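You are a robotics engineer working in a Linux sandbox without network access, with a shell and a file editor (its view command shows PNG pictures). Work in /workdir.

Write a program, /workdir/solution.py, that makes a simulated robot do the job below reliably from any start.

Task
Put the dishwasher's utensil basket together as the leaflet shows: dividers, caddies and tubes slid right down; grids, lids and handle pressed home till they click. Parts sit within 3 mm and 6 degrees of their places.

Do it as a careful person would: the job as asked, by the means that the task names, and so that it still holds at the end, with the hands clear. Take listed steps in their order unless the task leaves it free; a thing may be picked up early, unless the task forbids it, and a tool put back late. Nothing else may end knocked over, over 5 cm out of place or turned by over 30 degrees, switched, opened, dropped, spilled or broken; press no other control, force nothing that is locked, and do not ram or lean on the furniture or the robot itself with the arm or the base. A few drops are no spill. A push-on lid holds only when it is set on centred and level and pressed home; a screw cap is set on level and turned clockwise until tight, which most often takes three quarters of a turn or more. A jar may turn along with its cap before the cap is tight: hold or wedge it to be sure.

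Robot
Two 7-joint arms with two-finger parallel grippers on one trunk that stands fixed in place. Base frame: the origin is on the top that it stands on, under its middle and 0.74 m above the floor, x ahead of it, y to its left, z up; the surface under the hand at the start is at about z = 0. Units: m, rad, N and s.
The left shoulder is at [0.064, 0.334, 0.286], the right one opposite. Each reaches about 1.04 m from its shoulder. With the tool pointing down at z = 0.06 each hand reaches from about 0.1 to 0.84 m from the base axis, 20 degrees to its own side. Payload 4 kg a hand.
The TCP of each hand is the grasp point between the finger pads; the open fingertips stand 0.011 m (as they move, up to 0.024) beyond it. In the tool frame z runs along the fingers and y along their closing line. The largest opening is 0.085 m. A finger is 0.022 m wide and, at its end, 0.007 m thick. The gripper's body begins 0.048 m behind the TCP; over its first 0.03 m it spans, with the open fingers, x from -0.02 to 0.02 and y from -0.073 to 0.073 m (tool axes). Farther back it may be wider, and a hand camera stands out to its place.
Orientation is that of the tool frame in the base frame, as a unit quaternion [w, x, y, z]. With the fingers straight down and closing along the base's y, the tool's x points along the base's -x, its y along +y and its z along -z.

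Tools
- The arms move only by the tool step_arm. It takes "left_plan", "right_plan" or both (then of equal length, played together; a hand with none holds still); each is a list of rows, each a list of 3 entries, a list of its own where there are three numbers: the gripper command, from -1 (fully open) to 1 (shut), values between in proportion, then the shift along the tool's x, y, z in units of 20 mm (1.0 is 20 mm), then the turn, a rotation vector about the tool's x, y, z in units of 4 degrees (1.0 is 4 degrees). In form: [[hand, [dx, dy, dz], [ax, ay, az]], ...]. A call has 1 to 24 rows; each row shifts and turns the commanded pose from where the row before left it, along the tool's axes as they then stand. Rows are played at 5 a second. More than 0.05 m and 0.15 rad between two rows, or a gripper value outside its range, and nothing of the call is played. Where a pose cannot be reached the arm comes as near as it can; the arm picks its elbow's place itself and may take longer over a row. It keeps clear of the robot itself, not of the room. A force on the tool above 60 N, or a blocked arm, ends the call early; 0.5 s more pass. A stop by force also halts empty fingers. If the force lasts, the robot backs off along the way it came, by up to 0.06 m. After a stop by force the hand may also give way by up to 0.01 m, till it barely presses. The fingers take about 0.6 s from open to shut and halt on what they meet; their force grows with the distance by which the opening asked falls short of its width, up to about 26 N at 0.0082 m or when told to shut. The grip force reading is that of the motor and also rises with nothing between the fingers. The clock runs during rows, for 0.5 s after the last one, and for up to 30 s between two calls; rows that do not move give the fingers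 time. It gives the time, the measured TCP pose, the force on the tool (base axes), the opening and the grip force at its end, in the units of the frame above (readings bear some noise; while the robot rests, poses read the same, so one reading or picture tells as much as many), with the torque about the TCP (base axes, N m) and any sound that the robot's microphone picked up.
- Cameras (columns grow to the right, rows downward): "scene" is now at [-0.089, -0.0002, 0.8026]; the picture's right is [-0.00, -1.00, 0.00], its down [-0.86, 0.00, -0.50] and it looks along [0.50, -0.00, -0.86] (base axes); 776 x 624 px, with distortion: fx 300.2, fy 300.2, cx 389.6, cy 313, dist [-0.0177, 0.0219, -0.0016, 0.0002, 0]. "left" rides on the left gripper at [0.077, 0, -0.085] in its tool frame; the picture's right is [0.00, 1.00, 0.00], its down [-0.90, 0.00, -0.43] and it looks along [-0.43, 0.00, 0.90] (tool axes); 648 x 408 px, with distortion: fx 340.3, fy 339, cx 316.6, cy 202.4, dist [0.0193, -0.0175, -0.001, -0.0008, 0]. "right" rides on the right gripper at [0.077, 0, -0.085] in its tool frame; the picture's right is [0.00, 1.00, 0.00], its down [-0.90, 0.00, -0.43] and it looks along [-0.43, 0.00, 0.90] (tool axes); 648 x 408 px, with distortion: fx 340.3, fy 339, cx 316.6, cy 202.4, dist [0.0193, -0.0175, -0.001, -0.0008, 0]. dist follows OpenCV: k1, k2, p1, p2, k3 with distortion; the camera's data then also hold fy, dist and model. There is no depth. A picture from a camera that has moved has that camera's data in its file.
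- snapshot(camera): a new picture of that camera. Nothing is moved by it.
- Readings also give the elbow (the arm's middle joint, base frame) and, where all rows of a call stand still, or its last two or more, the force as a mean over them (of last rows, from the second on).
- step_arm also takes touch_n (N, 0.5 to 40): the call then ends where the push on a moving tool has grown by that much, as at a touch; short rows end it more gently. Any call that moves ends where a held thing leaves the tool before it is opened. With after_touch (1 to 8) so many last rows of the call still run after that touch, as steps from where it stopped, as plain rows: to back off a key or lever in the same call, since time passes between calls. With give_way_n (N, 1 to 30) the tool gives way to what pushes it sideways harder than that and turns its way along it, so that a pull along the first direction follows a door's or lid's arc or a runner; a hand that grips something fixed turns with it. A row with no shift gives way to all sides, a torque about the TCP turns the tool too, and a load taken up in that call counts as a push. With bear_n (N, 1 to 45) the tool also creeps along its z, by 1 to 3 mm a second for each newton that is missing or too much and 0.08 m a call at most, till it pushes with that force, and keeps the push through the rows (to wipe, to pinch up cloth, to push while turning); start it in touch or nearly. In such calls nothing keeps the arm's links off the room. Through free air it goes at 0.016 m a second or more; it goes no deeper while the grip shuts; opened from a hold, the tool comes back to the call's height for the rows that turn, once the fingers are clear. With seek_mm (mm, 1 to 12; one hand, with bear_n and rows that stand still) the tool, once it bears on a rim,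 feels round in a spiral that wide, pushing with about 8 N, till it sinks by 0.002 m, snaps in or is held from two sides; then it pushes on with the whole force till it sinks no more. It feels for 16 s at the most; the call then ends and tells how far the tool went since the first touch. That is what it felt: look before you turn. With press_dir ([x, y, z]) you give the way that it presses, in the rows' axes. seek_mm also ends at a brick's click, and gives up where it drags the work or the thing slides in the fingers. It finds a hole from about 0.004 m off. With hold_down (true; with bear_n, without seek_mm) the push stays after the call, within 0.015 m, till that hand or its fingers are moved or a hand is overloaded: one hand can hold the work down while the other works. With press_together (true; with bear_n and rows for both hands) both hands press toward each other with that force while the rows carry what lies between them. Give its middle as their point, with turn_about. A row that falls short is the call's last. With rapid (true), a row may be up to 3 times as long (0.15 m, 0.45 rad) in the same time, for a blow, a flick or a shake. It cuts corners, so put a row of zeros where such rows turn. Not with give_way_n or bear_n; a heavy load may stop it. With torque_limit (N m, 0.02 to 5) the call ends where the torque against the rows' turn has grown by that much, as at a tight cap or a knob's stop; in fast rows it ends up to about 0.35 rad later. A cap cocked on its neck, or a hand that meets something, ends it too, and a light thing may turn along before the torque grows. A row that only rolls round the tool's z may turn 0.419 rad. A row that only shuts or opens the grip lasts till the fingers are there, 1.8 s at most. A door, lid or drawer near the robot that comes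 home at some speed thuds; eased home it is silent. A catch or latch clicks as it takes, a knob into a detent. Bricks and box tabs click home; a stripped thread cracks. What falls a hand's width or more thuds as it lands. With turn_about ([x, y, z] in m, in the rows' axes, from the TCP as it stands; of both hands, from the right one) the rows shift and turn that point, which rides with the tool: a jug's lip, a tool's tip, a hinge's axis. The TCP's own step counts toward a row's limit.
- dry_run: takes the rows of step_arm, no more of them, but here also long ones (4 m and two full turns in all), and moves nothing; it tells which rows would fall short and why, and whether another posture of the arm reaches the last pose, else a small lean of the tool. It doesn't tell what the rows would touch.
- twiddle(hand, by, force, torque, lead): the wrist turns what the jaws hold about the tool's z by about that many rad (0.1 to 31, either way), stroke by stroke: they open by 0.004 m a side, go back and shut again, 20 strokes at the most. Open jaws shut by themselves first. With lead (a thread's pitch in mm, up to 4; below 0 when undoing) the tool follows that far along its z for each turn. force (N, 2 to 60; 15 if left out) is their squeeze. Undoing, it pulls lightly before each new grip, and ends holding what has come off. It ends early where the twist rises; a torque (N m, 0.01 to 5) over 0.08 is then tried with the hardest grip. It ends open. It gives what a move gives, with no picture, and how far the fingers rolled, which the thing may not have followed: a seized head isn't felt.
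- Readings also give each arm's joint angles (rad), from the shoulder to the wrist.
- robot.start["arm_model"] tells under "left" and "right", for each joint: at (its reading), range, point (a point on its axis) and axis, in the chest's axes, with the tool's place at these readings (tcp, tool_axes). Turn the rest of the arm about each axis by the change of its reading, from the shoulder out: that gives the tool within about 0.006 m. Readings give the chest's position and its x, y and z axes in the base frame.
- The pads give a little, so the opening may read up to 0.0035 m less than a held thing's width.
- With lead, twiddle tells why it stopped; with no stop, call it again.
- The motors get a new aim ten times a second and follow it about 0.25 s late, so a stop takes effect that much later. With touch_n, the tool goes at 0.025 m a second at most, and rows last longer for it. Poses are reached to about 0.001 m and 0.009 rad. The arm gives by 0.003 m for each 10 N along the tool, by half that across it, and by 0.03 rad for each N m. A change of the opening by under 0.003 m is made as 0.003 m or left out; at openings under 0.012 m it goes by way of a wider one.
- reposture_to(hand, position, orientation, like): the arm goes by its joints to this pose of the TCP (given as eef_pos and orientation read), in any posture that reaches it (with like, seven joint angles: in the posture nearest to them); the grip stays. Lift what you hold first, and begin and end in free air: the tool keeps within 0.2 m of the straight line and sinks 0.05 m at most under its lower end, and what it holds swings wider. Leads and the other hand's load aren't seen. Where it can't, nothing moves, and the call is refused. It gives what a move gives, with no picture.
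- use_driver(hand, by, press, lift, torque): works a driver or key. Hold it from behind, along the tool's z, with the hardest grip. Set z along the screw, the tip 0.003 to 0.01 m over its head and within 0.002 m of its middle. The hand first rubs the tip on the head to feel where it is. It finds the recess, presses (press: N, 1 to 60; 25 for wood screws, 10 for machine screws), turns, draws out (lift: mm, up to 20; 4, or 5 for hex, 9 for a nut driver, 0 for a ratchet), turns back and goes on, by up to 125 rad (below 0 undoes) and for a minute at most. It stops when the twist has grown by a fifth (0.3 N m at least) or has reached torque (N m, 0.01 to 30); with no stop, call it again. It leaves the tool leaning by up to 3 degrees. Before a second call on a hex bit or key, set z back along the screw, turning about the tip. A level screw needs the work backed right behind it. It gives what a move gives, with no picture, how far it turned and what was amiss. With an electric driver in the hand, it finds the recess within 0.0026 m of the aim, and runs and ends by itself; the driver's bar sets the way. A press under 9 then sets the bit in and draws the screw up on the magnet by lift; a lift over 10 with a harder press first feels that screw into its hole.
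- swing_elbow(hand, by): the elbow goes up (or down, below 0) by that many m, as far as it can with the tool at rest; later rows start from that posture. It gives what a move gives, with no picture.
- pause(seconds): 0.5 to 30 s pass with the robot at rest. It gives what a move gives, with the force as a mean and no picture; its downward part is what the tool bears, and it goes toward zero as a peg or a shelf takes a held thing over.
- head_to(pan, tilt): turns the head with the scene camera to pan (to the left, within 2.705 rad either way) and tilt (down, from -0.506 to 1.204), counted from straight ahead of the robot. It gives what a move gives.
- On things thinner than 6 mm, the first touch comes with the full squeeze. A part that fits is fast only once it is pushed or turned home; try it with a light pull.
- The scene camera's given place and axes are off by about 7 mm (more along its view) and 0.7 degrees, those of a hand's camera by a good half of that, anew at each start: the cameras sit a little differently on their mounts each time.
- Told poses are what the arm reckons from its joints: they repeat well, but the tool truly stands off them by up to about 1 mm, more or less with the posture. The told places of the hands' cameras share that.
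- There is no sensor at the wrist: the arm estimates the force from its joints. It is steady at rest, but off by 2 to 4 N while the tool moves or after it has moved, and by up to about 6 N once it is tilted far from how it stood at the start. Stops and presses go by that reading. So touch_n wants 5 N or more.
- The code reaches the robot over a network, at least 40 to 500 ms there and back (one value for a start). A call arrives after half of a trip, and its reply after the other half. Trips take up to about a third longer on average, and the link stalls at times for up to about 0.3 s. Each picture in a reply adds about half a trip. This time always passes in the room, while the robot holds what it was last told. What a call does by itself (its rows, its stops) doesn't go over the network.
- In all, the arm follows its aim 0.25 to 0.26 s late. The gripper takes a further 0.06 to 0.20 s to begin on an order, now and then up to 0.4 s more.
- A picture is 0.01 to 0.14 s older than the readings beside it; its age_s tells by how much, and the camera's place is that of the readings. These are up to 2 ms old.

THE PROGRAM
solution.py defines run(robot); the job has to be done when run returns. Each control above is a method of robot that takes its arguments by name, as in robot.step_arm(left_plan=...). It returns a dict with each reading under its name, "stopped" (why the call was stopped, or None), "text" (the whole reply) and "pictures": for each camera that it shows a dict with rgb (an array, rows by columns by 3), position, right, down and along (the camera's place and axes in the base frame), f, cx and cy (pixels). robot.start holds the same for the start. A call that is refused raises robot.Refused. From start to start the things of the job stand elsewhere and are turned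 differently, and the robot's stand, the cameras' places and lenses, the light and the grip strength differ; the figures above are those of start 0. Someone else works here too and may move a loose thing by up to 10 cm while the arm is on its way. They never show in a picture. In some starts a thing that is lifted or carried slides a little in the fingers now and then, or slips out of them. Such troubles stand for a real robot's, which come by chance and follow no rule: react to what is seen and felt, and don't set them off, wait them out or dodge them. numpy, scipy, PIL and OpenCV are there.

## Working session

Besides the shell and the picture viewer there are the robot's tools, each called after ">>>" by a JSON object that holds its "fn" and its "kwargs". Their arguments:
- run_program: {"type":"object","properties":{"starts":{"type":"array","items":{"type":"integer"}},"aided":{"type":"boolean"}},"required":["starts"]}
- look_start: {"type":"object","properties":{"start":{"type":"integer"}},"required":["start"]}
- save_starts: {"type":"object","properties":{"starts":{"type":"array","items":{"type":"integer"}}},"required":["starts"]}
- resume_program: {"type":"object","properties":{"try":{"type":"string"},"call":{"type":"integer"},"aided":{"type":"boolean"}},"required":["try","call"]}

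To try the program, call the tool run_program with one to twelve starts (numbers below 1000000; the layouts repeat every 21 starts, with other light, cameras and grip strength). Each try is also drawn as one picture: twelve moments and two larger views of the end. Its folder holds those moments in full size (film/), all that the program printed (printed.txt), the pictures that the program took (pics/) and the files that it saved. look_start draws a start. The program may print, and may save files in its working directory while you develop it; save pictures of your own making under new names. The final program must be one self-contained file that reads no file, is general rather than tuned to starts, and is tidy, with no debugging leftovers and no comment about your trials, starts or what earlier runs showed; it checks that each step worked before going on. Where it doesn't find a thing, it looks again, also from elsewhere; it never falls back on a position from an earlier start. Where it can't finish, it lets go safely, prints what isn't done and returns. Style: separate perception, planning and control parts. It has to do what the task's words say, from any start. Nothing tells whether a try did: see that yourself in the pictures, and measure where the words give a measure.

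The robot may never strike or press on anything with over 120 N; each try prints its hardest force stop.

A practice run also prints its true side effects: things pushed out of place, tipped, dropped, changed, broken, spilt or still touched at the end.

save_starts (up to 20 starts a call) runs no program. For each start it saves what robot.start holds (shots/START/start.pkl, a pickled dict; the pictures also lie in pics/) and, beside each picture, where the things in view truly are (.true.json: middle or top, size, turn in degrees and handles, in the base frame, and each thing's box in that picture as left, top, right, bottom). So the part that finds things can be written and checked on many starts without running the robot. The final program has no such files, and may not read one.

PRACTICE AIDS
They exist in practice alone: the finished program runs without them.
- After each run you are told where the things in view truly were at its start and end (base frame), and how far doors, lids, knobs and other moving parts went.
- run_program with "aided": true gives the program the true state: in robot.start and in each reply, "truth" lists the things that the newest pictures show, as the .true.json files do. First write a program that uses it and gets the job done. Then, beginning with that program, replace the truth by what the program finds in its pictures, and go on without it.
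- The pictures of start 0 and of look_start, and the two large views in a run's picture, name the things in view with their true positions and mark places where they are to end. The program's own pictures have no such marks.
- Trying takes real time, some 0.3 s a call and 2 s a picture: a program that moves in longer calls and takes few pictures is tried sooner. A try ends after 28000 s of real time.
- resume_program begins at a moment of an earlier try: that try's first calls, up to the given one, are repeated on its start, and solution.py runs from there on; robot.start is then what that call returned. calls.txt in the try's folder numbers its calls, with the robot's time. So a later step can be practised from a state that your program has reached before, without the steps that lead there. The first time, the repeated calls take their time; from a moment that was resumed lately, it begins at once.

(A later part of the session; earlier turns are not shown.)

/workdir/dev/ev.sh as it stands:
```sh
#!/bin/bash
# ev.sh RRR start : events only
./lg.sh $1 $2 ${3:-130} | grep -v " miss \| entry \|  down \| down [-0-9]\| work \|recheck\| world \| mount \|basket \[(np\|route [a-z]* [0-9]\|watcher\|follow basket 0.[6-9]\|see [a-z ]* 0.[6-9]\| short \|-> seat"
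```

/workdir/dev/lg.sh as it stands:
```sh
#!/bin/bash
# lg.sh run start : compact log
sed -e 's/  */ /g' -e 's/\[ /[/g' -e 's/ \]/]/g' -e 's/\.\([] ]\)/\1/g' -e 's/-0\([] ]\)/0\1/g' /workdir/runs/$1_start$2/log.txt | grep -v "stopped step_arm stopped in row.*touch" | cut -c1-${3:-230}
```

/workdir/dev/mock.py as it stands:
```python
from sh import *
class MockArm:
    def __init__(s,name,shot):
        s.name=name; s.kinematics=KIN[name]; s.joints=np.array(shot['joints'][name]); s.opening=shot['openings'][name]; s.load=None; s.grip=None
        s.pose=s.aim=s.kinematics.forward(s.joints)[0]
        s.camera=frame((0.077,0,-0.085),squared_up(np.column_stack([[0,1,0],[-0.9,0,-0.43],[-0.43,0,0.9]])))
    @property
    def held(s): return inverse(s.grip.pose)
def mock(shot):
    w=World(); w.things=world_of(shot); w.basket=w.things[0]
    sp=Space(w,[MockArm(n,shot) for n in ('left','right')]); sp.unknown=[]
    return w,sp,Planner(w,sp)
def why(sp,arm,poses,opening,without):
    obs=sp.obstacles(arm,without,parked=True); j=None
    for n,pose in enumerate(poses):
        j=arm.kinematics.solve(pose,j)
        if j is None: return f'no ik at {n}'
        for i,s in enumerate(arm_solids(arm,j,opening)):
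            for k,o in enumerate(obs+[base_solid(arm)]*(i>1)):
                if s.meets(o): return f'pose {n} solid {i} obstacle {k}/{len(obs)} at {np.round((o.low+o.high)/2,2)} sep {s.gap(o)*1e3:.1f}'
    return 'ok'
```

```bash
cd /workdir/dev && cat src/j_scout.py src/l_job.py
```

```text
from i_arm import *  #DEV


# ======================================================================
# Control: finding out where things are
# ======================================================================

WORK_AREA = np.array([[0.0, -0.62], [0.6, 0.8]])
SURVEY = {"left": ((0.62, -90), (0.40, -90), (0.18, -90), (0.36, 90)),
          "right": ((-0.46, 90), (-0.24, 90), (-0.02, 90), (-0.15, -90))}
PARTS = (CADDY, TUBE, SPOON_GRID, FORK_GRID, LID, DIVIDER, HANDLE)


class Scout:
    def __init__(self, world, space, pilot):
        self.world, self.space, self.pilot = world, space, pilot
        self.azimuth = 0.0

    def sweep(self, x):
        """Pictures of the whole table, by hand."""
        views = {}
        for arm in self.space.arms:
            self.pilot.make_way_for(arm)
            arm.set_fingers(WIDEST)
            poses = [shift(x, y, 0.32) @ turn(z=yaw * DEG) @ DOWN for y, yaw in SURVEY[arm.name]]
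            views[arm] = [self.pilot.picture_from(arm, pose) for pose in poses
                          if self.space.reachable(arm, pose, self.space.obstacles(arm))]
        return views

    def first_look(self):
        for x in (0.34, 0.42, 0.28):
            views = self.sweep(x)
            found = find(sum(views.values(), []), BASKET, [], WORK_AREA, 1, spread=STANDING, view_spread=UNCALIBRATED)
            if found:
                break
        else:
            raise Trouble("the basket is nowhere to be seen")
        self.world.basket, self.world.things = found[0], found
        close = [view for arm in self.space.arms[::-1] for view in self.calibrate_camera(arm, views[arm])]
        turn_basket_right(close, self.world.basket)
        note("basket", MATCH)  #LOG
        self.take_stock(sum(views.values(), close), WORK_AREA)
        self.space.unknown = []

    def calibrate_camera(self, arm, earlier):
        """Finds the error of the camera's mount from views of the basket, and gives those views."""
        self.pilot.make_way_for(arm)
        basket = self.world.basket
        front = heading(basket.pose) + np.pi / 2 * np.sign(np.sin(heading(basket.pose)))
        for farther in (0, 0.03, 0.06):
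            poses = [self.space.viewpoint(arm, basket.middle, front + turned * DEG, elevation * DEG, distance + farther)
                     for turned, elevation, distance in ((0, 48, 0.33), (90, 58, 0.3), (180, 82, 0.27), (270, 58, 0.3))]
            views = self.pictures_from(arm, [pose for pose in poses if pose is not None])
            mount = calibrate(views, basket) if len(views) > 2 else None
            note("mount", arm.name, len(views), mount is not None and tw(np.eye(4), mount))  #LOG
            if mount is not None:
                arm.mount = mount
                for view in earlier:
                    view.pose = view.told @ mount
                return views
        raise Trouble(f"the {arm.name} camera doesn't make out the basket")

    def views_of(self, point, count=4):
        """Pictures of a place from several sides, which are not the same as last time."""
        self.azimuth += 35 * DEG
        sides = [(self.azimuth + turned * DEG, elevation * DEG) for elevation in (62, 78)
                 for turned in (0, 180, 90, 270, 45, 225, 135, 315)]
        plans = {}
        for arm in [arm for arm in self.space.arms if not arm.load]:
            obstacles = self.space.obstacles(arm, parked=True)
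            poses = (look_pose(arm, point, *side, 0.33) for side in sides)
            plans[arm] = list(islice((pose for pose in poses if self.space.reachable(arm, pose, obstacles)), count))
        arm = max(plans, key=lambda arm: len(plans[arm]) - abs(np.linalg.norm(point - arm.kinematics.shoulder) - 0.5))
        self.pilot.make_way_for(arm)
        arm.set_fingers(WIDEST)
        return self.pictures_from(arm, plans[arm])

    def pictures_from(self, arm, poses):
        return [self.pilot.picture_from(arm, pose) for pose in sorted(poses, key=lambda pose: arm.kinematics.solve(pose)[6])]

    def take_stock(self, views, area):
        """Adds the things that stand in the area and are not known yet."""
        things = self.world.things
        if self.world.missing(LEAFLET):
            things += find(views, LEAFLET, things, area + ((0.3, 0), (0.2, 0)), 1, LEAFLET_LEAN, range(-40, 41, 5))
        for shape in (*PARTS[:4], TRAY, *PARTS[4:]):
            trays = self.world.loose(TRAY) if HANDLING.get(shape, COVER).plate else []
            for where in [*(area_around(tray.middle, 0.16) for tray in trays), area]:
                if self.world.missing(shape):
                    things += find(views, shape, things, where, self.world.missing(shape))
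        note_world(self.world)  #LOG

    def recheck(self, views):
        """Follows the known things that these views show; forgets those that are gone or have to be found anew."""
        world = self.world
        held = [arm.load for arm in self.space.arms]
        if world.basket not in held and agreement(views, world.basket, world.things)[1] > 300:
            self.follow_basket(views)
        for body in [body for shape in (*PARTS, TRAY) for body in world.loose(shape) if body not in held]:
            seeing = best_views(views, body, world.things, 3)
            if seeing and share_in_sight(seeing, body, world.things) > 0.6:
                seen, merit = follow(seeing, body, world.things, STILL if is_upright(body) else LYING)
                note("  recheck", body.shape.name, round(merit, 2), tw(body.pose, seen.pose))  #LOG
                if merit > (LIKELY if is_upright(body) else SURE):
                    body.pose = seen.pose
                elif body.shape is not TRAY:
                    world.things.remove(body)

    def follow_basket(self, views):
        world, basket = self.world, self.world.basket
        world.put(basket, levelled(basket.pose))
        others = [body for body in world.things if body not in world.assembly]
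        body, merit = follow(views, basket, others, STANDING)
        if merit < SURE:
            poses = [basket.pose @ turn(z=yaw * DEG) for yaw in range(-45, 46, 5)]
            farther, farther_merit = locate(views, basket.shape, poses, 0.11, others, spread=STANDING)
            if farther_merit > merit + CLEARLY:
                body, merit = farther, farther_merit
        note("  follow basket", round(merit, 2), tw(basket.pose, body.pose), off_truth(body))  #LOG
        if merit > LIKELY:
            world.put(basket, body.pose)

    def add_missing(self, views, area):
        """Looks for the parts that are not accounted for, however they may lie."""
        world = self.world
        for seat in world.next_seats():
            if world.missing(seat.shape):
                world.things += find_seated(views, seat.shape, world.host(seat).pose @ seat.pose, world.things)
        for shape in PARTS:
            if world.missing(shape):
                world.things += find_tumbled(views, shape, world.things, area, world.missing(shape))
        note_world(self.world)  #LOG

    def look_around(self, place):
        """Brings what is known about a place up to date."""
        views = self.views_of(np.array([*place[:2], 0.03]))
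        self.recheck(views)
        self.add_missing(views, area_around(place, 0.2))

    def search_table(self, x):
        views = sum(self.sweep(x).values(), [])
        self.recheck(views)
        self.add_missing(views, WORK_AREA)
        self.take_stock(views, WORK_AREA)
from k_fitter import *  #DEV


# ======================================================================
# The job
# ======================================================================

PATIENCE = 30       # looks, moves and tries that may go by without a part being seated


class GivenUp(Exception):
    pass


class Job:
    def __init__(self, robot):
        readings = dict(robot.start)
        self.arms = [Arm(robot, readings, name) for name in ("left", "right")]
        self.world = World()
        self.space = Space(self.world, self.arms)
        self.planner = Planner(self.world, self.space)
        self.pilot = Pilot(self.space)
        self.scout = Scout(self.world, self.space, self.pilot)
        self.handler = Handler(self.world, self.space, self.pilot)
        self.fitter = Fitter(self.world, self.space, self.pilot, self.handler)
        self.doubtful_place = None      # where to look before going on
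        self.basket_place = None        # where the basket stood before it was lifted
        self.searches, self.slides = 0, 0

    def run(self):
        try:
            self.scout.first_look()
            while self.world.next_seats():
                self.fill_one_seat()
        except (Trouble, GivenUp) as reason:
            print("Stopped:", reason)
        self.finish()

    def fill_one_seat(self):
        seats = self.world.next_seats()
        self.searches, self.planner.failed = 0, []
        for _ in range(PATIENCE):
            try:
                self.advance(self.world.next_seats())
            except Trouble as trouble:
                note("TROUBLE", trouble)  #LOG
                self.doubtful_place = self.doubtful_place if trouble.place is None else trouble.place
                if isinstance(trouble, Slipped) and trouble.body is not self.world.basket:
                    self.world.things.remove(trouble.body)
            if any(seat.part for seat in seats):
                return
        raise GivenUp(f"a {seats[0].shape.name} could not be put in")

    def advance(self, seats):
        """Does the next thing that is needed to fill one of the seats."""
        world, shape = self.world, seats[0].shape
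        if self.doubtful_place is not None:
            place, self.doubtful_place = self.doubtful_place, None
            return self.scout.look_around(place)
        holder = next((arm for arm in self.arms if arm.load), None)
        if holder:
            return self.pass_on(holder, seats)
        parts = world.loose(shape)
        for seat, part in product(seats, parts):
            home = world.host(seat).pose @ seat.pose
            if world.lodges_in(seat, part) and not self.planner.failures_at(home):
                with self.remembering(home):
                    return self.press_home(seat, part)
        if world.missing(shape) and (self.searches < 3 or not parts):
            return self.search(shape)
        strays = list(filter(world.is_astray, parts))
        if not strays:
            self.make_room()
        pick = self.planner.best_pick(strays or parts, seats)
        if strays and shape in INNER_PARTS and (pick is None or len(self.planner.failed) > 1):
            return self.tip_out(strays)
        if pick is None:
            return self.drag((strays or parts)[0])
        note_pick(pick)  #LOG
        with self.remembering(pick.part.pose @ pick.grip.pose):
            self.handler.pick(pick)
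        return self.pass_on(pick.arm, seats)

    @contextmanager
    def remembering(self, pose):
        """Notes a failure against this pose, so that another way is tried next."""
        try:
            yield
        except Slipped:
            raise
        except Trouble:
            self.planner.failed.append(pose)
            raise

    def pass_on(self, arm, seats):
        """Takes the held part to a seat, or to where it can be gripped better."""
        part = arm.load
        placing = part.shape is seats[0].shape and self.planner.onward(arm, part, arm.grip, seats)
        note_placing(placing)  #LOG
        if not placing:
            self.lay_down(arm)
        elif placing.seat:
            with self.remembering(self.world.host(placing.seat).pose @ placing.goal @ arm.grip.pose):
                self.fitter.mount(arm, placing)
        elif placing.taking:
            self.handler.hand_over(arm, placing)
        else:
            self.handler.set_down(arm, placing.goal)

    def lay_down(self, arm):
        if arm.load is self.world.basket:
            goal = self.planner.basket_return(arm, self.basket_place)
            note("basket back", tw(self.basket_place, goal))  #LOG
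        else:
            goal = self.planner.laying(arm, arm.load, arm.grip)
        if goal is None:
            raise GivenUp(f"there is no room to lay the {arm.load.shape.name} down")
        self.handler.set_down(arm, goal)
        self.doubtful_place = goal[:3, 3]

    def drag(self, part):
        plan = HANDLING[part.shape].plate and abs(part.pose[2, 0]) > 0.8 and self.planner.dragging(part)
        if not plan:
            self.planner.failed = []
            raise Trouble(f"no hand gets at the {part.shape.name}", part.middle)
        pick, move = plan
        note("drag", pick.arm.name, np.round(part.middle, 3), np.round(move, 3), round(pick.cost, 1))  #LOG
        self.planner.failed.append(part.pose @ pick.grip.pose)
        self.doubtful_place = part.middle + move / 2
        self.handler.drag(pick, move)

    def press_home(self, seat, part):
        pick = cheapest(self.planner.picks(part, seating_grips(part.shape)))
        if pick is None:
            raise Trouble(f"no hand gets at the {part.shape.name} to press it home")
        self.fitter.press_home(pick)
        self.fitter.confirm(self.scout.views_of(part.middle), seat, part)

    def search(self, shape):
        """Looks over the whole table for a part; if it isn't there, it may be hidden in the basket."""
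        self.searches += 1
        if self.searches > 4:
            raise GivenUp(f"a {shape.name} is nowhere to be seen")
        if self.searches % 2 == 0 and shape in INNER_PARTS:
            self.tip_out([])
        else:
            self.scout.search_table(0.3 + 0.04 * self.searches)

    def tip_out(self, strays):
        """Pours what lies loose in the basket onto the table."""
        plan = self.planner.pouring()
        note("tip out", plan and (plan[0].arm.name, plan[1], np.round(plan[0].grip.pose[:3, 3] / MM)))  #LOG
        if plan is None:
            raise GivenUp("the basket can't be tipped out")
        (pick, spot, tools), self.basket_place = plan, self.world.basket.pose
        with self.remembering(pick.part.pose @ pick.grip.pose):
            self.handler.pick(pick)
        self.world.things = [body for body in self.world.things if body not in strays]
        self.world.empty_divider_seats()
        self.planner.failed, self.doubtful_place = [], (spot + self.basket_place[:3, 3]) / 2
        self.handler.pour(pick.arm, tools)

    def make_room(self):
        """Slides the basket aside if the parts that hang on it wouldn't fit where it stands."""
        plan = self.slides < 3 and len(self.world.assembly) == 1 and self.planner.basket_slide()
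        if plan:
            self.slides += 1
            note("slide basket", plan[0].arm.name, tw(self.world.basket.pose, plan[1]))  #LOG
            self.handler.slide_basket(*plan)

    def finish(self):
        for arm in sorted(self.arms, key=lambda arm: not arm.load):
            try:
                if arm.load:
                    self.lay_down(arm)
                self.pilot.make_way_for(self.space.other(arm))
            except (Trouble, GivenUp) as reason:
                print("While clearing the hands:", reason)
        left = [seat.shape.name for seat in self.world.seats if not seat.part]
        print("Not done: " + ", ".join(left) if left else "The basket is put together.")


def run(robot):
    Job(robot).run()
```

```bash
cd /workdir/dev && cat src/k_fitter.py
```

```text
from j_scout import *  #DEV


# ======================================================================
# Control: taking hold and letting go
# ======================================================================

class Handler:
    def __init__(self, world, space, pilot):
        self.world, self.space, self.pilot = world, space, pilot

    def see(self, views, body):
        """Updates the pose of a thing that is about where it was; tells whether the views show it there."""
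        others = [other for other in self.world.things if other is not body]
        standing = body in self.world.assembly
        if standing:
            self.world.put(body, levelled(body.pose))
        seen, merit = follow(views, body, others, STANDING if standing else STILL if is_upright(body) else LYING)
        if body.shape in (CADDY, TUBE) and not standing and merit > 0.7 * LIKELY:
            turned, turned_merit = check_turn(views, seen, others)
            if turned_merit > merit and gap_between(seen.pose, turned.pose)[1] > 4 * DEG:
                seen, merit = turned, turned_merit
        STATE['host'] = merit  #LOG
        if not standing or merit < LIKELY:  #LOG
            note("see", body.shape.name, round(merit, 2), tw(body.pose, seen.pose), off_truth(seen))  #LOG
        if merit < LIKELY + 0.1 * (not standing):
            return False
        self.world.put(body, seen.pose)
        return True

    def see_from_aside(self, arm, body):
        """A picture of the body from another side than the hand's camera is on."""
        obstacles, side = self.space.obstacles(arm), heading(arm.aim)
        poses = (look_pose(arm, body.middle, side + turned * DEG, 55 * DEG, 0.3) for turned in (60, -60, 120, -120, 180))
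        return [self.pilot.picture_from(arm, pose)
                for pose in islice((pose for pose in poses if self.space.reachable(arm, pose, obstacles)), 1)]

    def close_in(self, arm, body, grip):
        """Brings the open hand before the body, as a last look shows it."""
        start, views = body.pose, []
        for _ in range(3):
            before = body.pose
            views.append(self.pilot.picture_from(arm, body.pose @ grip.backed()))
            if not self.see(views, body):
                views += self.see_from_aside(arm, body) if len(views) == 1 else []
                if not self.see(views, body):
                    raise Trouble(f"the {body.shape.name} isn't where it was", body.middle)
            distance, angle = gap_between(start @ grip.pose, body.pose @ grip.pose)
            if distance > 12 * MM or angle > 12 * DEG:
                raise Trouble(f"the {body.shape.name} isn't as it was")
            distance, angle = gap_between(before @ grip.pose, body.pose @ grip.pose)
            if distance < 2.5 * MM and angle < 3 * DEG:
                break
        self.pilot.travel(arm, body.pose @ grip.backed())

    @staticmethod
    def straddle(arm, goal, grip):
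        """Gets the fingers over a thing that is barely narrower than they open: one goes first and nudges it."""
        tip = shift(0, grip.opening / 2, fingertip(grip.opening))
        rolled = tip @ turn(x=6 * DEG) @ inverse(tip)
        outside = goal @ shift(y=4 * MM) @ rolled
        arm.feel(outside @ shift(z=-25 * MM), outside @ shift(z=-6 * MM))
        arm.feel(outside @ shift(z=4 * MM), stride=1 * MM)
        nudged = frame(-7 * MM * goal[:3, 1]) @ arm.aim
        arm.feel(nudged, nudged @ inverse(rolled), stride=2 * MM, touch=12.0)

    def take_hold(self, arm, body, grip):
        arm.set_fingers(grip.opening)
        self.close_in(arm, body, grip)
        start, goal = arm.aim, body.pose @ grip.pose
        if grip.opening - grip.width < 5 * MM:
            self.straddle(arm, goal, grip)
        else:
            arm.feel(goal)
        if gap_between(arm.pose, goal)[0] < 6 * MM:
            arm.set_fingers(grip.width - 12 * MM)
            note("gripped", arm.opening, tw(goal, arm.pose))  #LOG
            if arm.has_between_pads(grip.width):
                arm.load, arm.grip = body, grip
                return
        note("missed", arm.opening, tw(goal, arm.pose))  #LOG
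        arm.set_fingers(grip.opening)
        arm.move(start, stride=12 * MM)
        raise Trouble(f"the fingers didn't close on the {body.shape.name}", body.middle)

    def pick(self, pick):
        self.pilot.make_way_for(pick.arm)
        self.take_hold(pick.arm, pick.part, pick.grip)
        pick.arm.rise(20 * MM, stride=7 * MM)

    def see_held(self, arm, views):
        """Updates how the load lies in the hand; tells whether the views show it."""
        body, tool = arm.load, views[0].tool
        merit = see_in_hand(views, body, arm.held, self.world.things)
        STATE['held'] = merit  #LOG
        if merit > LIKELY:
            arm.grip = arm.grip.slid_to(inverse(between_pads(body, inverse(tool) @ body.pose, arm.held)))
        body.pose = tool @ arm.held
        return merit > LIKELY

    @staticmethod
    def let_go(arm, share=1.0):
        """Opens the fingers a little and draws them off."""
        body, grip, arm.load = arm.load, arm.grip, None
        arm.set_fingers(grip.width + 10 * MM)
        arm.move(frame(share * body.pose[:3, :3] @ grip.retreat) @ arm.aim, stride=12 * MM)

    def set_down(self, arm, goal):
        """Lowers the load to the table."""
        self.pilot.make_way_for(arm)
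        self.see_held(arm, [self.pilot.picture_from(arm, shift(z=30 * MM) @ goal @ arm.grip.pose)])
        arm.feel(*(shift(z=height) @ goal @ arm.grip.pose for height in (20 * MM, -8 * MM)), stride=2 * MM)
        arm.rise(1 * MM)
        self.let_go(arm)

    def hand_over(self, arm, placing):
        taker, part = self.space.other(arm), arm.load
        self.pilot.make_way_for(arm)
        self.pilot.travel(arm, placing.goal @ arm.grip.pose)
        taker.set_fingers(placing.taking.opening)
        self.see_held(arm, [self.pilot.picture(arm),
                            self.pilot.picture_from(taker, part.pose @ placing.taking.backed(2))])
        taker.feel(part.pose @ placing.taking.backed())
        self.take_hold(taker, part, placing.taking)
        self.let_go(arm, share=2)

    def drag(self, pick, move):
        """Bears on a flat part with the shut fingers and draws it along the table."""
        arm, part = pick.arm, pick.part
        self.pilot.make_way_for(arm)
        arm.set_fingers(0)
        self.close_in(arm, part, pick.grip)
        arm.feel(*(shift(z=height) @ part.pose @ pick.grip.pose for height in (8 * MM, -12 * MM)), stride=2 * MM)
        arm.rise(-3 * MM, stride=1 * MM)
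        note("  bearing", arm.read("ft_force"))  #LOG
        arm.feel(frame(move) @ arm.aim, touch=20.0)
        note("  bearing", arm.read("ft_force"))  #LOG
        part.pose = frame(move) @ part.pose
        arm.rise(40 * MM)

    def slide_basket(self, pick, goal):
        arm, basket = pick.arm, self.world.basket
        self.pilot.make_way_for(arm)
        self.take_hold(arm, basket, pick.grip)
        arm.feel(goal @ pick.grip.pose, touch=12.0)
        self.let_go(arm)
        self.see([self.pilot.picture(arm)], basket)
        note("slid", round(STATE['host'], 2), tw(goal, basket.pose))  #LOG

    def pour(self, arm, tools):
        """Takes the held basket through these poses of the tool, and back at the height of the last one."""
        self.pilot.travel(arm, tools[0])
        for tool in tools[1:]:
            self.swing_with(arm, tool)
            arm.picture()  #LOG
        for tool in tools[-4::-2]:
            self.swing_with(arm, shift(z=max(0.0, (tools[-1] - tool)[2, 3])) @ tool)

    @staticmethod
    def swing_with(arm, goal):
        joints = arm.kinematics.solve(goal, arm.joints)
        if joints is None or arm.swing(joints, goal):
            arm.feel(goal, touch=20.0)


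# ======================================================================
# Control: putting a part into its seat
# ======================================================================

# Shifts of the aim, in the part's x and y, for one try after another.
TRIES = np.array([(0, 0), (0, 0), (1, 0), (-1, 0), (0, 1), (0, -1), (2, 0), (-2, 0)]) * MM


class Fitter:
    def __init__(self, world, space, pilot, handler):
        self.world, self.space, self.pilot, self.handler = world, space, pilot, handler

    def agree_on_basket(self, views):
        """Brings the views in line with one another by the basket, which they all show."""
        world, told = self.world, [view.pose for view in views]
        others = [body for body in world.things if body is not world.basket]
        for _ in range(2):
            seen = Body(world.basket.shape, levelled(world.basket.pose))
            merit = register(views, seen, others)
            STATE['host'] = merit  #LOG
            if merit > LIKELY + 0.1:
                return world.put(world.basket, seen.pose)
            note("basket?", round(merit, 2), tw(world.basket.pose, seen.pose))  #LOG
            for view, pose in zip(views, told):
                view.pose = pose
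            self.handler.see(views, world.basket)
        raise Trouble("the basket isn't where it was", world.basket.middle)

    def see_host(self, views, seat):
        self.agree_on_basket(views)
        if seat.on:
            seat.on.part.pose = self.world.basket.pose @ seat.on.pose
            fit_alone(views, seat.on.part, self.world.things, HANGING, REGISTERED)

    def look_at_work(self, cameras, seat):
        """Sees the held part and its seat's host in the same pictures; gives the part's pose."""
        world, arm, part, host = self.world, cameras[0], cameras[0].load, self.world.host(seat)
        views = [self.pilot.picture(each) for each in cameras]
        held, before = arm.held, host.pose  #LOG
        self.see_host(views, seat)
        views[0].tool = tool = views[0].pose @ inverse(arm.camera @ arm.mount)
        if not (self.handler.see_held(arm, views) and arm.grip.seating):
            arm.grip = replace(arm.grip, seating=False)
            arm.feel(shift(z=60 * MM) @ arm.aim, touch=15.0)
            raise Trouble(f"the {part.shape.name} isn't held as it was")
        seen = Body(host.shape, host.pose)
        fit(views, {part: Play(tool, in_hand_spread(part)), seen: Play(seen.pose, HANGING if seat.on else STANDING)},
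            [body for body in world.things if body is not host], work_spreads(views))
        world.put(host, seen.pose)
        note("work", np.round([STATE['held'], STATE['host']], 2), "held", tw(held, inverse(tool) @ part.pose), "host", tw(before, host.pose))  #LOG
        return part.pose

    def line_up(self, cameras, seat, wanted, key):
        """Brings the held part to the wanted pose, which is given in the frame of the seat's host."""
        arm, host = cameras[0], self.world.host(seat)
        for leeway in np.arange(0.6, 1.1, 0.1) * MM:
            pose = self.look_at_work(cameras, seat)
            miss = twist_between(pose @ key, host.pose @ wanted @ key)
            note("  miss", tw(wanted @ key, inverse(host.pose) @ pose @ key))  #LOG
            turned = np.abs(miss[3:]).max() > (0.6 if HANDLING[arm.load.shape].plate else 1.2) * DEG
            if not turned and np.abs(miss[:2]).max() < leeway and abs(miss[2]) < 1.2 * MM:
                break
            arm.feel(host.pose @ wanted @ inverse(pose) @ arm.aim if turned else frame(miss[:3].round(3)) @ arm.aim)

    def post_watcher(self, arm, ready, seated):
        """Brings the other hand's camera to see the held part at its seat; gives the hands that look."""
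        watcher, shape = self.space.other(arm), arm.load.shape
        points = [HANDLING[shape].key + 8 * MM * corners_of(np.array([[-1] * 3, [1] * 3])), corners_of(shape.bounds)]
        watcher.set_fingers(WIDEST)
        poses = self.space.watch_poses(watcher, apply(ready, np.concatenate(points)), seated @ arm.grip.pose)
        for pose in islice(poses, 3):
            with suppress(Trouble):
                self.pilot.travel(watcher, pose)
                note("  watcher", np.round(pose[:3, 3], 2))  #LOG
                return [arm, watcher]
        note("  watcher", False)  #LOG
        self.pilot.park(watcher)
        return [arm]

    def put_in(self, arm, seat, goal):
        """Lines the held part up with its seat and slides it down; gives the hands that look on."""
        host, handling = self.world.host(seat), HANDLING[seat.shape]
        mouth, camera_side = handling.mouth, arm.grip.pose[1, 0] > 0
        key = (HALF_TURN if handling.plate and not camera_side else np.eye(4)) @ frame(handling.key)

        def place(height, along=0.0, tilt=0.0, out=0.0):
            return shift(z=height) @ goal @ key @ shift(out, along) @ turn(x=-tilt) @ inverse(key)

        corner_first = (-1.3 * MM, 4 * DEG) if handling.plate else (0.0, 0.0)
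        ready, aside = place(mouth + 5 * MM, *corner_first), 4 * MM * handling.railed
        high = place(CARRY_HEIGHT - (host.pose @ goal)[2, 3], *corner_first, out=aside)
        entry = [place(mouth - 5 * MM)]
        if handling.plate:
            entry = [place(mouth - 1.5 * MM, *corner_first), place(mouth - 4 * MM, 0.7 * MM, 4 * DEG),
                     place(mouth - 8 * MM, 1.2 * MM, 4 * DEG), place(mouth - 9 * MM, 0.8 * MM)]
        self.pilot.make_way_for(arm)
        self.pilot.travel(arm, host.pose @ high @ arm.grip.pose)
        cameras = self.post_watcher(arm, host.pose @ ready, host.pose @ goal)
        way_down = [high, place(mouth + 5 * MM, *corner_first, out=aside)]
        for change in TRIES:
            self.look_at_work(cameras, seat)
            arm.feel(*(host.pose @ pose @ arm.grip.pose for pose in way_down))
            way_down = way_down[-1:]
            self.line_up(cameras, seat, ready, key)
            lined_up, base, arm.clicked = arm.aim, shift(*change) @ inverse(host.pose @ ready) @ arm.aim, False
            stopped = arm.feel(*(host.pose @ pose @ base for pose in (ready, *entry)), stride=1 * MM)
            note("  entry", stopped and stopped[:30], tw(goal, inverse(host.pose) @ arm.pose @ arm.held))  #LOG
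            if not stopped and self.slide_down(arm, host.pose @ goal @ key, key):
                return cameras
            arm.move(shift(z=(lined_up - arm.aim)[2, 3] + 4 * MM) @ arm.aim, stride=5 * MM)
        raise Trouble(f"the {seat.shape.name} doesn't go in", host.middle)

    @staticmethod
    def slide_down(arm, key_goal, key):
        """Lowers the part till it stands on something; tells whether it has gone in."""
        def height():
            return (arm.load.pose @ key - key_goal)[2, 3]

        for _ in range(3):
            if height() < 12 * MM or not arm.feel(shift(z=8 * MM - height()) @ arm.aim, stride=4 * MM):
                arm.feel(shift(z=-10 * MM - height()) @ arm.aim, stride=1 * MM)
            note("  down", round(height() / MM, 1), arm.read("ft_force"))  #LOG
            if height() < 3.5 * MM:
                return True
            if height() > HANDLING[arm.load.shape].mouth - 15 * MM:
                return False
        return height() < 20 * MM

    def confirm(self, views, seat, part):
        """Notes the seat as filled if the views show the part right down in it."""
        world, host = self.world, self.world.host(seat)
        self.see_host(views, seat)
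        home = min((host.pose @ seat.pose @ way for way in HANDLING[part.shape].turns),
                   key=lambda pose: gap_between(pose, part.pose)[1])
        merit = see_in_seat(views, part, home, world.things)
        note("  seat", round(merit, 2), np.round(self.world.offset(seat, part) / ((MM,) * 3 + (DEG,) * 3), 1), off_truth(part))  #LOG
        if merit < LIKELY or not world.is_home(seat, part):
            raise Trouble(f"the {part.shape.name} isn't home", part.middle)
        world.fill(seat, part)

    def mount(self, arm, placing):
        part, clicks = arm.load, HANDLING[arm.load.shape].clicks
        cameras = self.put_in(arm, placing.seat, placing.goal)
        if clicks:
            arm.press(32.0)
            note("  pressed", arm.clicked)  #LOG
        self.handler.let_go(arm, share=1.15)
        if clicks and not arm.clicked:
            raise Trouble(f"the {part.shape.name} didn't click", part.middle)
        self.confirm([self.pilot.picture(each) for each in cameras], placing.seat, part)

    def press_home(self, pick):
        """Presses on the top of a part that sits loosely in its seat, with the fingers shut."""
        arm, part, shape = pick.arm, pick.part, pick.part.shape
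        self.pilot.make_way_for(arm)
        arm.set_fingers(0)
        self.pilot.travel(arm, part.pose @ pick.grip.backed())
        start, top = arm.aim, (-23.5 * MM * (shape is CADDY) - 10.5 * MM * (shape is TUBE), 0, shape.bounds[1, 2])
        touching = frame(apply(part.pose, top), start[:3, :3]) @ shift(z=-fingertip(0))
        arm.clicked = False
        arm.feel(shift(z=15 * MM) @ touching, shift(z=-15 * MM) @ touching, stride=2 * MM)
        arm.press(32.0 if HANDLING[shape].clicks else 15.0)
        note("  pressed on", arm.clicked)  #LOG
        arm.move(start, stride=12 * MM)
```

```bash
cd /workdir/dev && for s in 24 25 26 28 29; do echo "=== $s"; ./ev.sh 024 $s 150 | head -40; done
```

```text
=== 24
 135.6 c56 p17 slide basket left [0 -10 0 0 0 0]
 187.7 c64 p18 gripped 0.0071 [-0.1 -0.2 -0.2 0.1 -0.1 0.2]
 193.1 c69 p19 slid 0.78 [0.8 0.1 0.2 0 0 0]
 193.1 c69 p19 == divider left from [0.389 0.445 0.052] seat lean 1 cost 0.0
 212.7 c79 p20 gripped 0.0027 [0 -0.1 -0.4 0 0 0]
 221.5 c82 p20 INJECT at way
 221.5 c84 p20 INJECT divider [0.516 -0.038 0.275]
 225.3 c85 p20 TROUBLE the divider slipped out of the fingers
 255.8 c98 p24 seated? divider 0.18 truth[13.9, 109.6, 45.5, 12.0] tilt 88
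 255.8 c98 p24 seated? divider 0.13 truth[-6.8, 212.6, 43.7, 12.7] tilt 88
 255.8 c98 p24 tumbled divider 1.18 0.95 0.87 [0.428 -0.006 0.009] 88 truth[0.7, 0.2, 1.3, -4.5] tilt 88
 255.8 c98 p24 slide basket left [-50 0 0 0 0 0]
 288.4 c107 p25 gripped 0.0071 [0.1 -0.3 0.2 0.1 0.1 0.1]
 295.4 c112 p26 slid 0.78 [0.8 0.4 0.1 0 0 -0.1]
 295.4 c112 p26 == divider left from [0.389 0.52 0.052] seat lean 0 cost 0.0
 315.3 c122 p27 gripped 0.0027 [-0.3 0 -0.7 0 -0.1 0.1]
 361.0 c151 p35 seat 0.72 [0.7 0.1 0 0.1 -0.4 0] truth[0.3, -0.3, 0.1, -0.3] tilt 0
 361.0 c151 p35 drag left [0.428 -0.006 0.009] [-0.097 -0.026 0] 0.0
 391.5 c161 p36 bearing [-1 1.2 7.2]
 396.1 c162 p36 bearing [6.5 3.6 10.2]
 432.9 c177 p40 == divider left from [0.333 -0.031 0.011] PINCH83 lean 7 cost 4.1
 464.3 c188 p41 gripped 0.0827 [-1.1 2.1 -2.4 0 -0.3 -0.1]
 465.5 c189 p41 -> HANDOVER [0.363 0.034 0.236] -96 -1.4
 467.8 c190 p41 route left None
 467.8 c190 p41 INJECT at mast
 467.8 c192 p41 INJECT divider [0.332 -0.028 0.145]
 471.4 c193 p41 TROUBLE the divider slipped out of the fingers
 497.1 c206 p45 seated? divider 0.38 truth[-21.4, 102.3, 0.2, -0.9] tilt 0
 497.1 c206 p45 tumbled divider 1.3 0.97 0.89 [0.35 -0.023 0.009] 87 truth[0.7, 0.3, 0.4, -3.3] tilt 88
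 497.1 c206 p45 == divider left from [0.35 -0.023 0.009] PINCH83 lean 7 cost 3.4
 528.3 c215 p46 gripped 0.0827 [-0.1 1.7 -2 -0.4 -0.1 -0.1]
 529.5 c216 p46 -> HANDOVER [0.363 0.034 0.236] -96 -1.4
 553.1 c230 p49 gripped 0.0027 [0.4 0.2 -0.4 -0.4 0.2 -0.1]
 602.8 c259 p57 seat 0.76 [0.3 0.6 0.4 0 -0.7 0.2] truth[0.9, -1.0, 0.5, -0.1] tilt 0
 613.1 c262 p57 cpu 85
=== 25
 148.4 c56 p17 == divider left from [0.408 0.438 0.053] seat lean 1 cost 0.0
 197.3 c66 p18 gripped 0.0027 [0.2 0.1 -0.5 0.1 -0.1 0.1]
 205.1 c70 p18 INJECT at in
 205.1 c72 p18 INJECT divider [0.555 0.057 0.32]
 209.6 c73 p18 TROUBLE the divider slipped out of the fingers
 240.7 c86 p22 seated? divider 0.15 truth[-84.2, 7.2, 37.5, 89.9] tilt 90
 240.7 c86 p22 seated? divider 0.13 truth[-83.3, 112.5, 38.3, -88.5] tilt 90
 240.7 c86 p22 tumbled divider 0.92 0.68 0.67 [0.522 0.082 0.015] 90 truth[6.2, -0.4, 1.4, 0.3] tilt 90
 240.7 c86 p22 tumbled divider 0.11 0.51 0.28 [0.651 0.03 0.097] 83 truth[135.3, -51.7, 82.7, 70.8] tilt 90
 319.4 c111 p30 seated? divider 0.14 truth[-84.0, 6.4, 38.6, -89.4] tilt 90
 319.4 c111 p30 seated? divider 0.15 truth[-83.9, 111.8, 37.8, -89.6] tilt 90
 319.4 c111 p30 tip out ('right', array([0.27, 0.06, 0]), array([6., -42., 98]))
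 353.5 c119 p31 gripped 0.0066 [0.3 0.3 -0.2 0.1 0 -0.1]
 438.5 c166 p43 seated? divider 0.0 truth[-155.8, -703.5, 412.9, 63.4] tilt 90
 438.5 c166 p43 seated? divider 0.0 truth[-199.5, -652.1, 333.7, 63.4] tilt 90
 438.5 c166 p43 tumbled divider 0.93 0.98 0.86 [0.501 0.08 0.002] 90 truth[1.7, -0.6, 0.2, -39.0] tilt 90
 438.5 c166 p43 -> LAY False False False
 438.5 c166 p43 basket back [-30 0 0 0 0 0]
 512.0 c190 p48 == divider left from [0.403 0.513 0.053] seat lean 0 cost 0.0
 531.3 c199 p49 gripped 0.0027 [0.4 0.2 -0.2 0.1 -0.2 0]
 585.4 c229 p57 seat 0.75 [0.3 0.4 0.1 0 -0.1 -0.1] truth[1.0, -0.7, 0.2, 0.2] tilt 0
 585.4 c229 p57 drag left [0.5 0.081 0.003] [0 -0.07 0] 0.0
 619.0 c239 p58 bearing [0.4 1.6 6.4]
 622.5 c240 p58 bearing [1.6 3.4 5.9]
 666.0 c255 p62 == divider left from [0.502 0.019 0.003] PINCH83 lean 0 cost 3.8
 699.4 c264 p63 gripped 0.0827 [-2.5 -0.6 -0.3 -0.3 0.1 0.1]
 700.7 c265 p63 -> HANDOVER [0.359 0.028 0.231] 100 -1.4
 703.3 c266 p63 route left None
 703.3 c266 p63 INJECT at way
 703.3 c268 p63 INJECT divider [0.498 0.019 0.138]
 707.8 c269 p63 TROUBLE the divider slipped out of the fingers
 733.1 c282 p67 seated? divider 0.09 truth[2.3, 104.8, -0.0, 0.2] tilt 0
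 733.1 c282 p67 tumbled divider 1.33 0.97 0.89 [0.498 -0.005 0.002] 90 truth[0.7, -0.0, 0.2, -33.0] tilt 90
 733.1 c282 p67 == divider left from [0.498 -0.005 0.002] PINCH83 lean 0 cost 3.0
 763.2 c291 p68 gripped 0.0827 [4.6 -1.4 -0.8 -0.2 0.1 0.2]
 764.5 c292 p68 -> HANDOVER [0.363 0.034 0.236] -96 -1.4
 795.9 c306 p71 gripped 0.0027 [-0.5 0.3 -0.5 0 0.1 -0.2]
 851.5 c335 p79 seat 0.79 [0.2 0.5 0.3 0.2 -0.2 -0.1] truth[0.6, -0.3, 0.3, 0.2] tilt 0
 862.8 c338 p79 cpu 122
=== 26
 151.2 c56 p17 slide basket left [0 -40 0 0 0 0]
 205.6 c64 p18 gripped 0.0069 [-0.2 0.2 -0.2 0.1 -0.1 -0.1]
 213.2 c69 p19 slid 0.8 [0.8 -0.7 0 0 0 -0.7]
 213.2 c69 p19 == divider left from [0.399 0.468 0.053] seat lean 0 cost 0.0
 232.8 c80 p20 gripped 0.0028 [0 0.4 -0.5 0.3 -0.1 0]
 236.0 c82 p20 route left None
 236.0 c82 p20 INJECT at mast
 236.0 c84 p20 INJECT divider [0.398 0.468 0.183]
 241.0 c85 p20 TROUBLE the divider slipped out of the fingers
 269.8 c98 p24 seated? divider 0.16 truth[52.5, -351.4, 0.4, 9.3] tilt 0
 269.8 c98 p24 seated? divider 0.25 truth[39.6, -250.1, -0.4, 10.7] tilt 0
 269.8 c98 p24 tumbled divider 0.64 0.68 0.81 [0.401 0.468 0.053] 0 truth[0.8, -1.8, 0.6, -0.3] tilt 0
 269.8 c98 p24 == divider left from [0.394 0.394 0.053] seat lean 0 cost 0.0
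 295.5 c106 p25 gripped 0.0032 [0.1 0.1 -0.1 0.3 -0.1 0.2]
 345.5 c130 p31 seat 0.82 [0.2 0 -0.1 -0.1 0 -0.2] truth[0.7, -1.6, -0.1, -0.0] tilt 0
 345.5 c130 p31 == divider left from [0.401 0.468 0.053] seat lean 0 cost 0.0
 377.7 c139 p32 gripped 0.0028 [0.2 0.2 -0.4 0.1 0.1 0.1]
 380.9 c141 p32 route left None
 380.9 c141 p32 INJECT at in
 380.9 c143 p32 INJECT divider [0.4 0.468 0.184]
 385.6 c144 p32 TROUBLE the divider slipped out of the fingers
 412.0 c157 p36 seated? divider 0.29 truth[-13.0, 101.3, 1.0, 0.5] tilt 0
 412.0 c157 p36 tumbled divider 0.56 0.76 0.85 [0.399 0.469 0.053] 1 truth[1.4, -1.4, 0.6, -0.7] tilt 1
 412.0 c157 p36 == divider left from [0.399 0.469 0.053] seat lean 1 cost 0.0
 434.3 c165 p37 gripped 0.0028 [-0.2 0 0 0.3 0 0.1]
 487.1 c194 p45 seat 0.83 [-0.5 -0.2 0 0.1 0.4 0.1] truth[1.1, -1.7, 0.1, -0.0] tilt 0
 497.5 c196 p45 cpu 85
=== 28
 141.4 c56 p17 == divider left from [0.4 0.448 0.053] seat lean 0 cost 0.0
 197.1 c65 p18 gripped 0.0027 [0.3 -0.2 -0.3 -0.1 0 -0.1]
 204.0 c68 p18 INJECT at in
 204.0 c70 p18 INJECT divider [0.496 -0.05 0.199]
 208.3 c71 p18 TROUBLE the divider slipped out of the fingers
 239.7 c84 p22 seated? divider 0.42 truth[-77.9, -30.4, 23.4, -89.8] tilt 90
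 239.7 c84 p22 seated? divider 0.18 truth[-75.9, 73.8, 23.2, -89.7] tilt 90
 239.7 c84 p22 tumbled divider 0.2 0.21 0.43 [0.504 0.078 0.036] 102 truth[-22.4, -3.7, 7.0, -10.9] tilt 90
 239.7 c84 p22 tumbled divider 0.15 0.35 0.28 [0.674 0.03 -0.004] 85 truth[148.2, -51.5, -33.1, -42.6] tilt 90
 239.7 c84 p22 tumbled divider 0.14 0.02 0.16 [0.338 -0.161 0.084] 7 truth[-187.7, -242.5, 54.9, -7.9] tilt 90
 338.7 c111 p30 seated? divider 0.26 truth[-77.7, -29.9, 22.5, -89.3] tilt 90
 338.7 c111 p30 seated? divider 0.22 truth[-76.1, 74.2, 23.8, -88.3] tilt 90
 338.7 c111 p30 tip out ('right', array([0.27, 0.06, 0]), array([6., -42., 98]))
 374.4 c119 p31 gripped 0.0067 [0 0.2 -0.1 0 -0.1 0]
 453.6 c165 p43 seated? divider 0.0 truth[-139.3, -706.5, 413.4, 43.4] tilt 90
 453.6 c165 p43 seated? divider 0.0 truth[-182.9, -655.2, 334.1, 43.4] tilt 90
 453.6 c165 p43 tumbled divider 1.15 0.99 0.89 [0.484 0.086 0.002] 90 truth[0.6, 2.0, 0.4, -63.9] tilt 90
 453.6 c165 p43 -> LAY False False False
 453.6 c165 p43 basket back [-65 0 0 0 0 0]
 525.6 c189 p48 == divider left from [0.406 0.523 0.053] seat lean 0 cost 0.0
 543.7 c198 p49 gripped 0.0027 [-0.5 -0.3 -0.2 -0.3 0 -0.1]
 594.9 c228 p57 seat 0.66 [0.3 0.4 0.1 -0.1 0.3 0.2] truth[0.2, 1.6, 0.1, 0.4] tilt 0
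 594.9 c228 p57 drag left [0.484 0.086 0.003] [-0.003 -0.01 0] 0.0
 626.9 c238 p58 bearing [-3.5 2.1 6.9]
 628.0 c239 p58 bearing [-0.8 1.2 6.1]
 669.9 c254 p62 drag left [0.482 0.077 0.003] [0 -0.11 0] 0.0
 693.1 c263 p63 bearing [-2.4 -0.4 7.6]
 698.1 c264 p63 bearing [-3.5 1.7 8.4]
 736.2 c279 p67 == divider left from [0.483 -0.035 0.002] PINCH83 lean 0 cost 3.0
 758.8 c283 p68 TROUBLE the divider isn't as it was
 758.8 c283 p68 == divider left from [0.484 -0.022 0.003] PINCH83 lean 0 cost 3.8
 789.1 c293 p69 gripped 0.0833 [3.7 -0.9 -1.1 0.2 -0.2 0.1]
 790.4 c294 p69 -> HANDOVER [0.359 0.028 0.231] 100 -1.4
 792.8 c295 p69 route left None
 792.8 c295 p69 INJECT at in
 792.8 c297 p69 INJECT divider [0.486 -0.023 0.138]
 796.8 c298 p69 TROUBLE the divider slipped out of the fingers
 827.6 c312 p73 seated? divider 0.24 truth[4.4, 104.1, 0.4, -0.3] tilt 0
 827.6 c312 p73 tumbled divider 1.34 0.99 0.93 [0.486 -0.03 0.002] 90 truth[1.5, 0.6, 0.5, 35.6] tilt 90
 827.6 c312 p73 == divider left from [0.486 -0.03 0.002] PINCH83 lean 0 cost 3.8
=== 29
 148.0 c56 p17 == divider left from [0.383 0.518 0.052] seat lean 0 cost 0.0
 204.7 c65 p18 gripped 0.0027 [-0.1 0.4 -0.3 0.1 -0.1 -0.2]
 207.8 c67 p18 route left None
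 207.8 c67 p18 INJECT at in
 207.8 c69 p18 INJECT divider [0.383 0.518 0.183]
 212.3 c70 p18 TROUBLE the divider slipped out of the fingers
 240.2 c83 p22 seated? divider 0.3 truth[65.7, -334.3, -1.1, -4.5] tilt 0
 240.2 c83 p22 seated? divider 0.37 truth[70.4, -230.2, 0.7, -3.6] tilt 0
 240.2 c83 p22 tumbled divider 0.63 0.75 0.79 [0.382 0.519 0.053] 2 truth[-0.8, -0.7, 1.0, 0.4] tilt 2
 240.2 c83 p22 == divider left from [0.385 0.444 0.053] seat lean 0 cost 0.0
 260.4 c91 p23 gripped 0.0027 [0.1 0.1 -0.6 0.1 -0.1 0.1]
 319.0 c125 p33 seat 0.76 [0.3 0.4 0 0 -0.3 0] truth[-1.2, -0.4, -0.1, 0.3] tilt 0
 319.0 c125 p33 == divider left from [0.382 0.519 0.053] seat lean 2 cost 0.0
 339.3 c134 p34 gripped 0.0032 [-0.5 0.5 0 -0.1 -0.2 -0.3]
 346.5 c137 p34 INJECT at in
 346.5 c139 p34 INJECT divider [0.481 0.019 0.193]
 350.8 c140 p34 TROUBLE the divider slipped out of the fingers
 379.8 c153 p38 seated? divider 0.26 truth[1.4, 104.4, -1.4, 2.0] tilt 0
 379.8 c153 p38 tumbled divider 0.38 0.94 0.81 [0.581 -0.04 0.042] 90 truth[-0.4, 0.1, 0.9, 0.4] tilt 90
 379.8 c153 p38 == divider right from [0.581 -0.04 0.042] PINCH3 lean 0 cost 2.0
 414.4 c162 p39 gripped 0.0027 [0.2 0.1 0.2 0.3 -0.2 0.2]
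 415.8 c163 p39 -> HANDOVER [0.372 -0.028 0.233] -148 -1.4
 449.8 c177 p42 gripped 0.0027 [0.1 0.7 0.8 0.4 -0.1 0.1]
 508.5 c207 p50 seat 0.76 [0 0 -0.2 0.2 -0.3 -0.1] truth[-1.0, -0.6, -0.1, 0.4] tilt 0
 519.0 c209 p50 cpu 85
```

```bash
cd /workdir/dev && python3 sh.py 024 27 "[20,21,22,23]" && cat y1.py
```

```text
from mock import *
from v2 import full_world
np.set_printoptions(precision=2,suppress=True)
def setup(run,st,k):
    sh=loadrun(run,st); s=sh[k]
    w,sp,pl=mock(s); w2=full_world(s); w.__dict__.update(w2.__dict__)
    return sh,w,sp,pl
def blockers(sp,arm,j,extra=0):
    obs=sp.obstacles(arm); out=[]
    for i,s in enumerate(arm_solids(arm,j)):
        for k,o in enumerate(obs+[base_solid(arm),arm_solids(arm,j)[0]]*(i>1)):
            if s.meets(o,extra): out.append(f'solid {i} obstacle {k}/{len(obs)} at {np.round((o.low+o.high)/2,2)} sep {s.gap(o)*1e3:.1f}')
    return out
if __name__=='__main__':
  for st,k in ((17,275),(18,95),(19,125)):
    sh,w,sp,pl=setup(21,st,k)
    t=time.time(); pick,spot,poses=pl.pouring(); arm=pick.arm; print(st,'basket',w.basket.middle,heading(w.basket.pose)/DEG,arm.name,spot,time.time()-t)
    o=sp.other(arm); o.joints=o.kinematics.solve(park_pose(o))
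    goal=sp.raised(arm,w.basket.pose@pick.grip.backed()); j=arm.kinematics.solve(goal)
    print(' goal',goal[:3,3],goal[:3,2],j,j is not None and blockers(sp,arm,j), 'from',arm.joints)
    print(' route',sp.route(arm,goal))
    arm.load,arm.grip,arm.opening=w.basket,pick.grip,0.003
    arm.joints=arm.kinematics.solve(sp.raised(arm,w.basket.pose@pick.grip.pose)); print(' lifted',arm.joints)
    goal=sp.raised(arm,poses[0]@pick.grip.pose); j=arm.kinematics.solve(goal)
    print(' goal',goal[:3,3],goal[:3,2],j,j is not None and blockers(sp,arm,j)); print(' route',sp.route(arm,goal))
```

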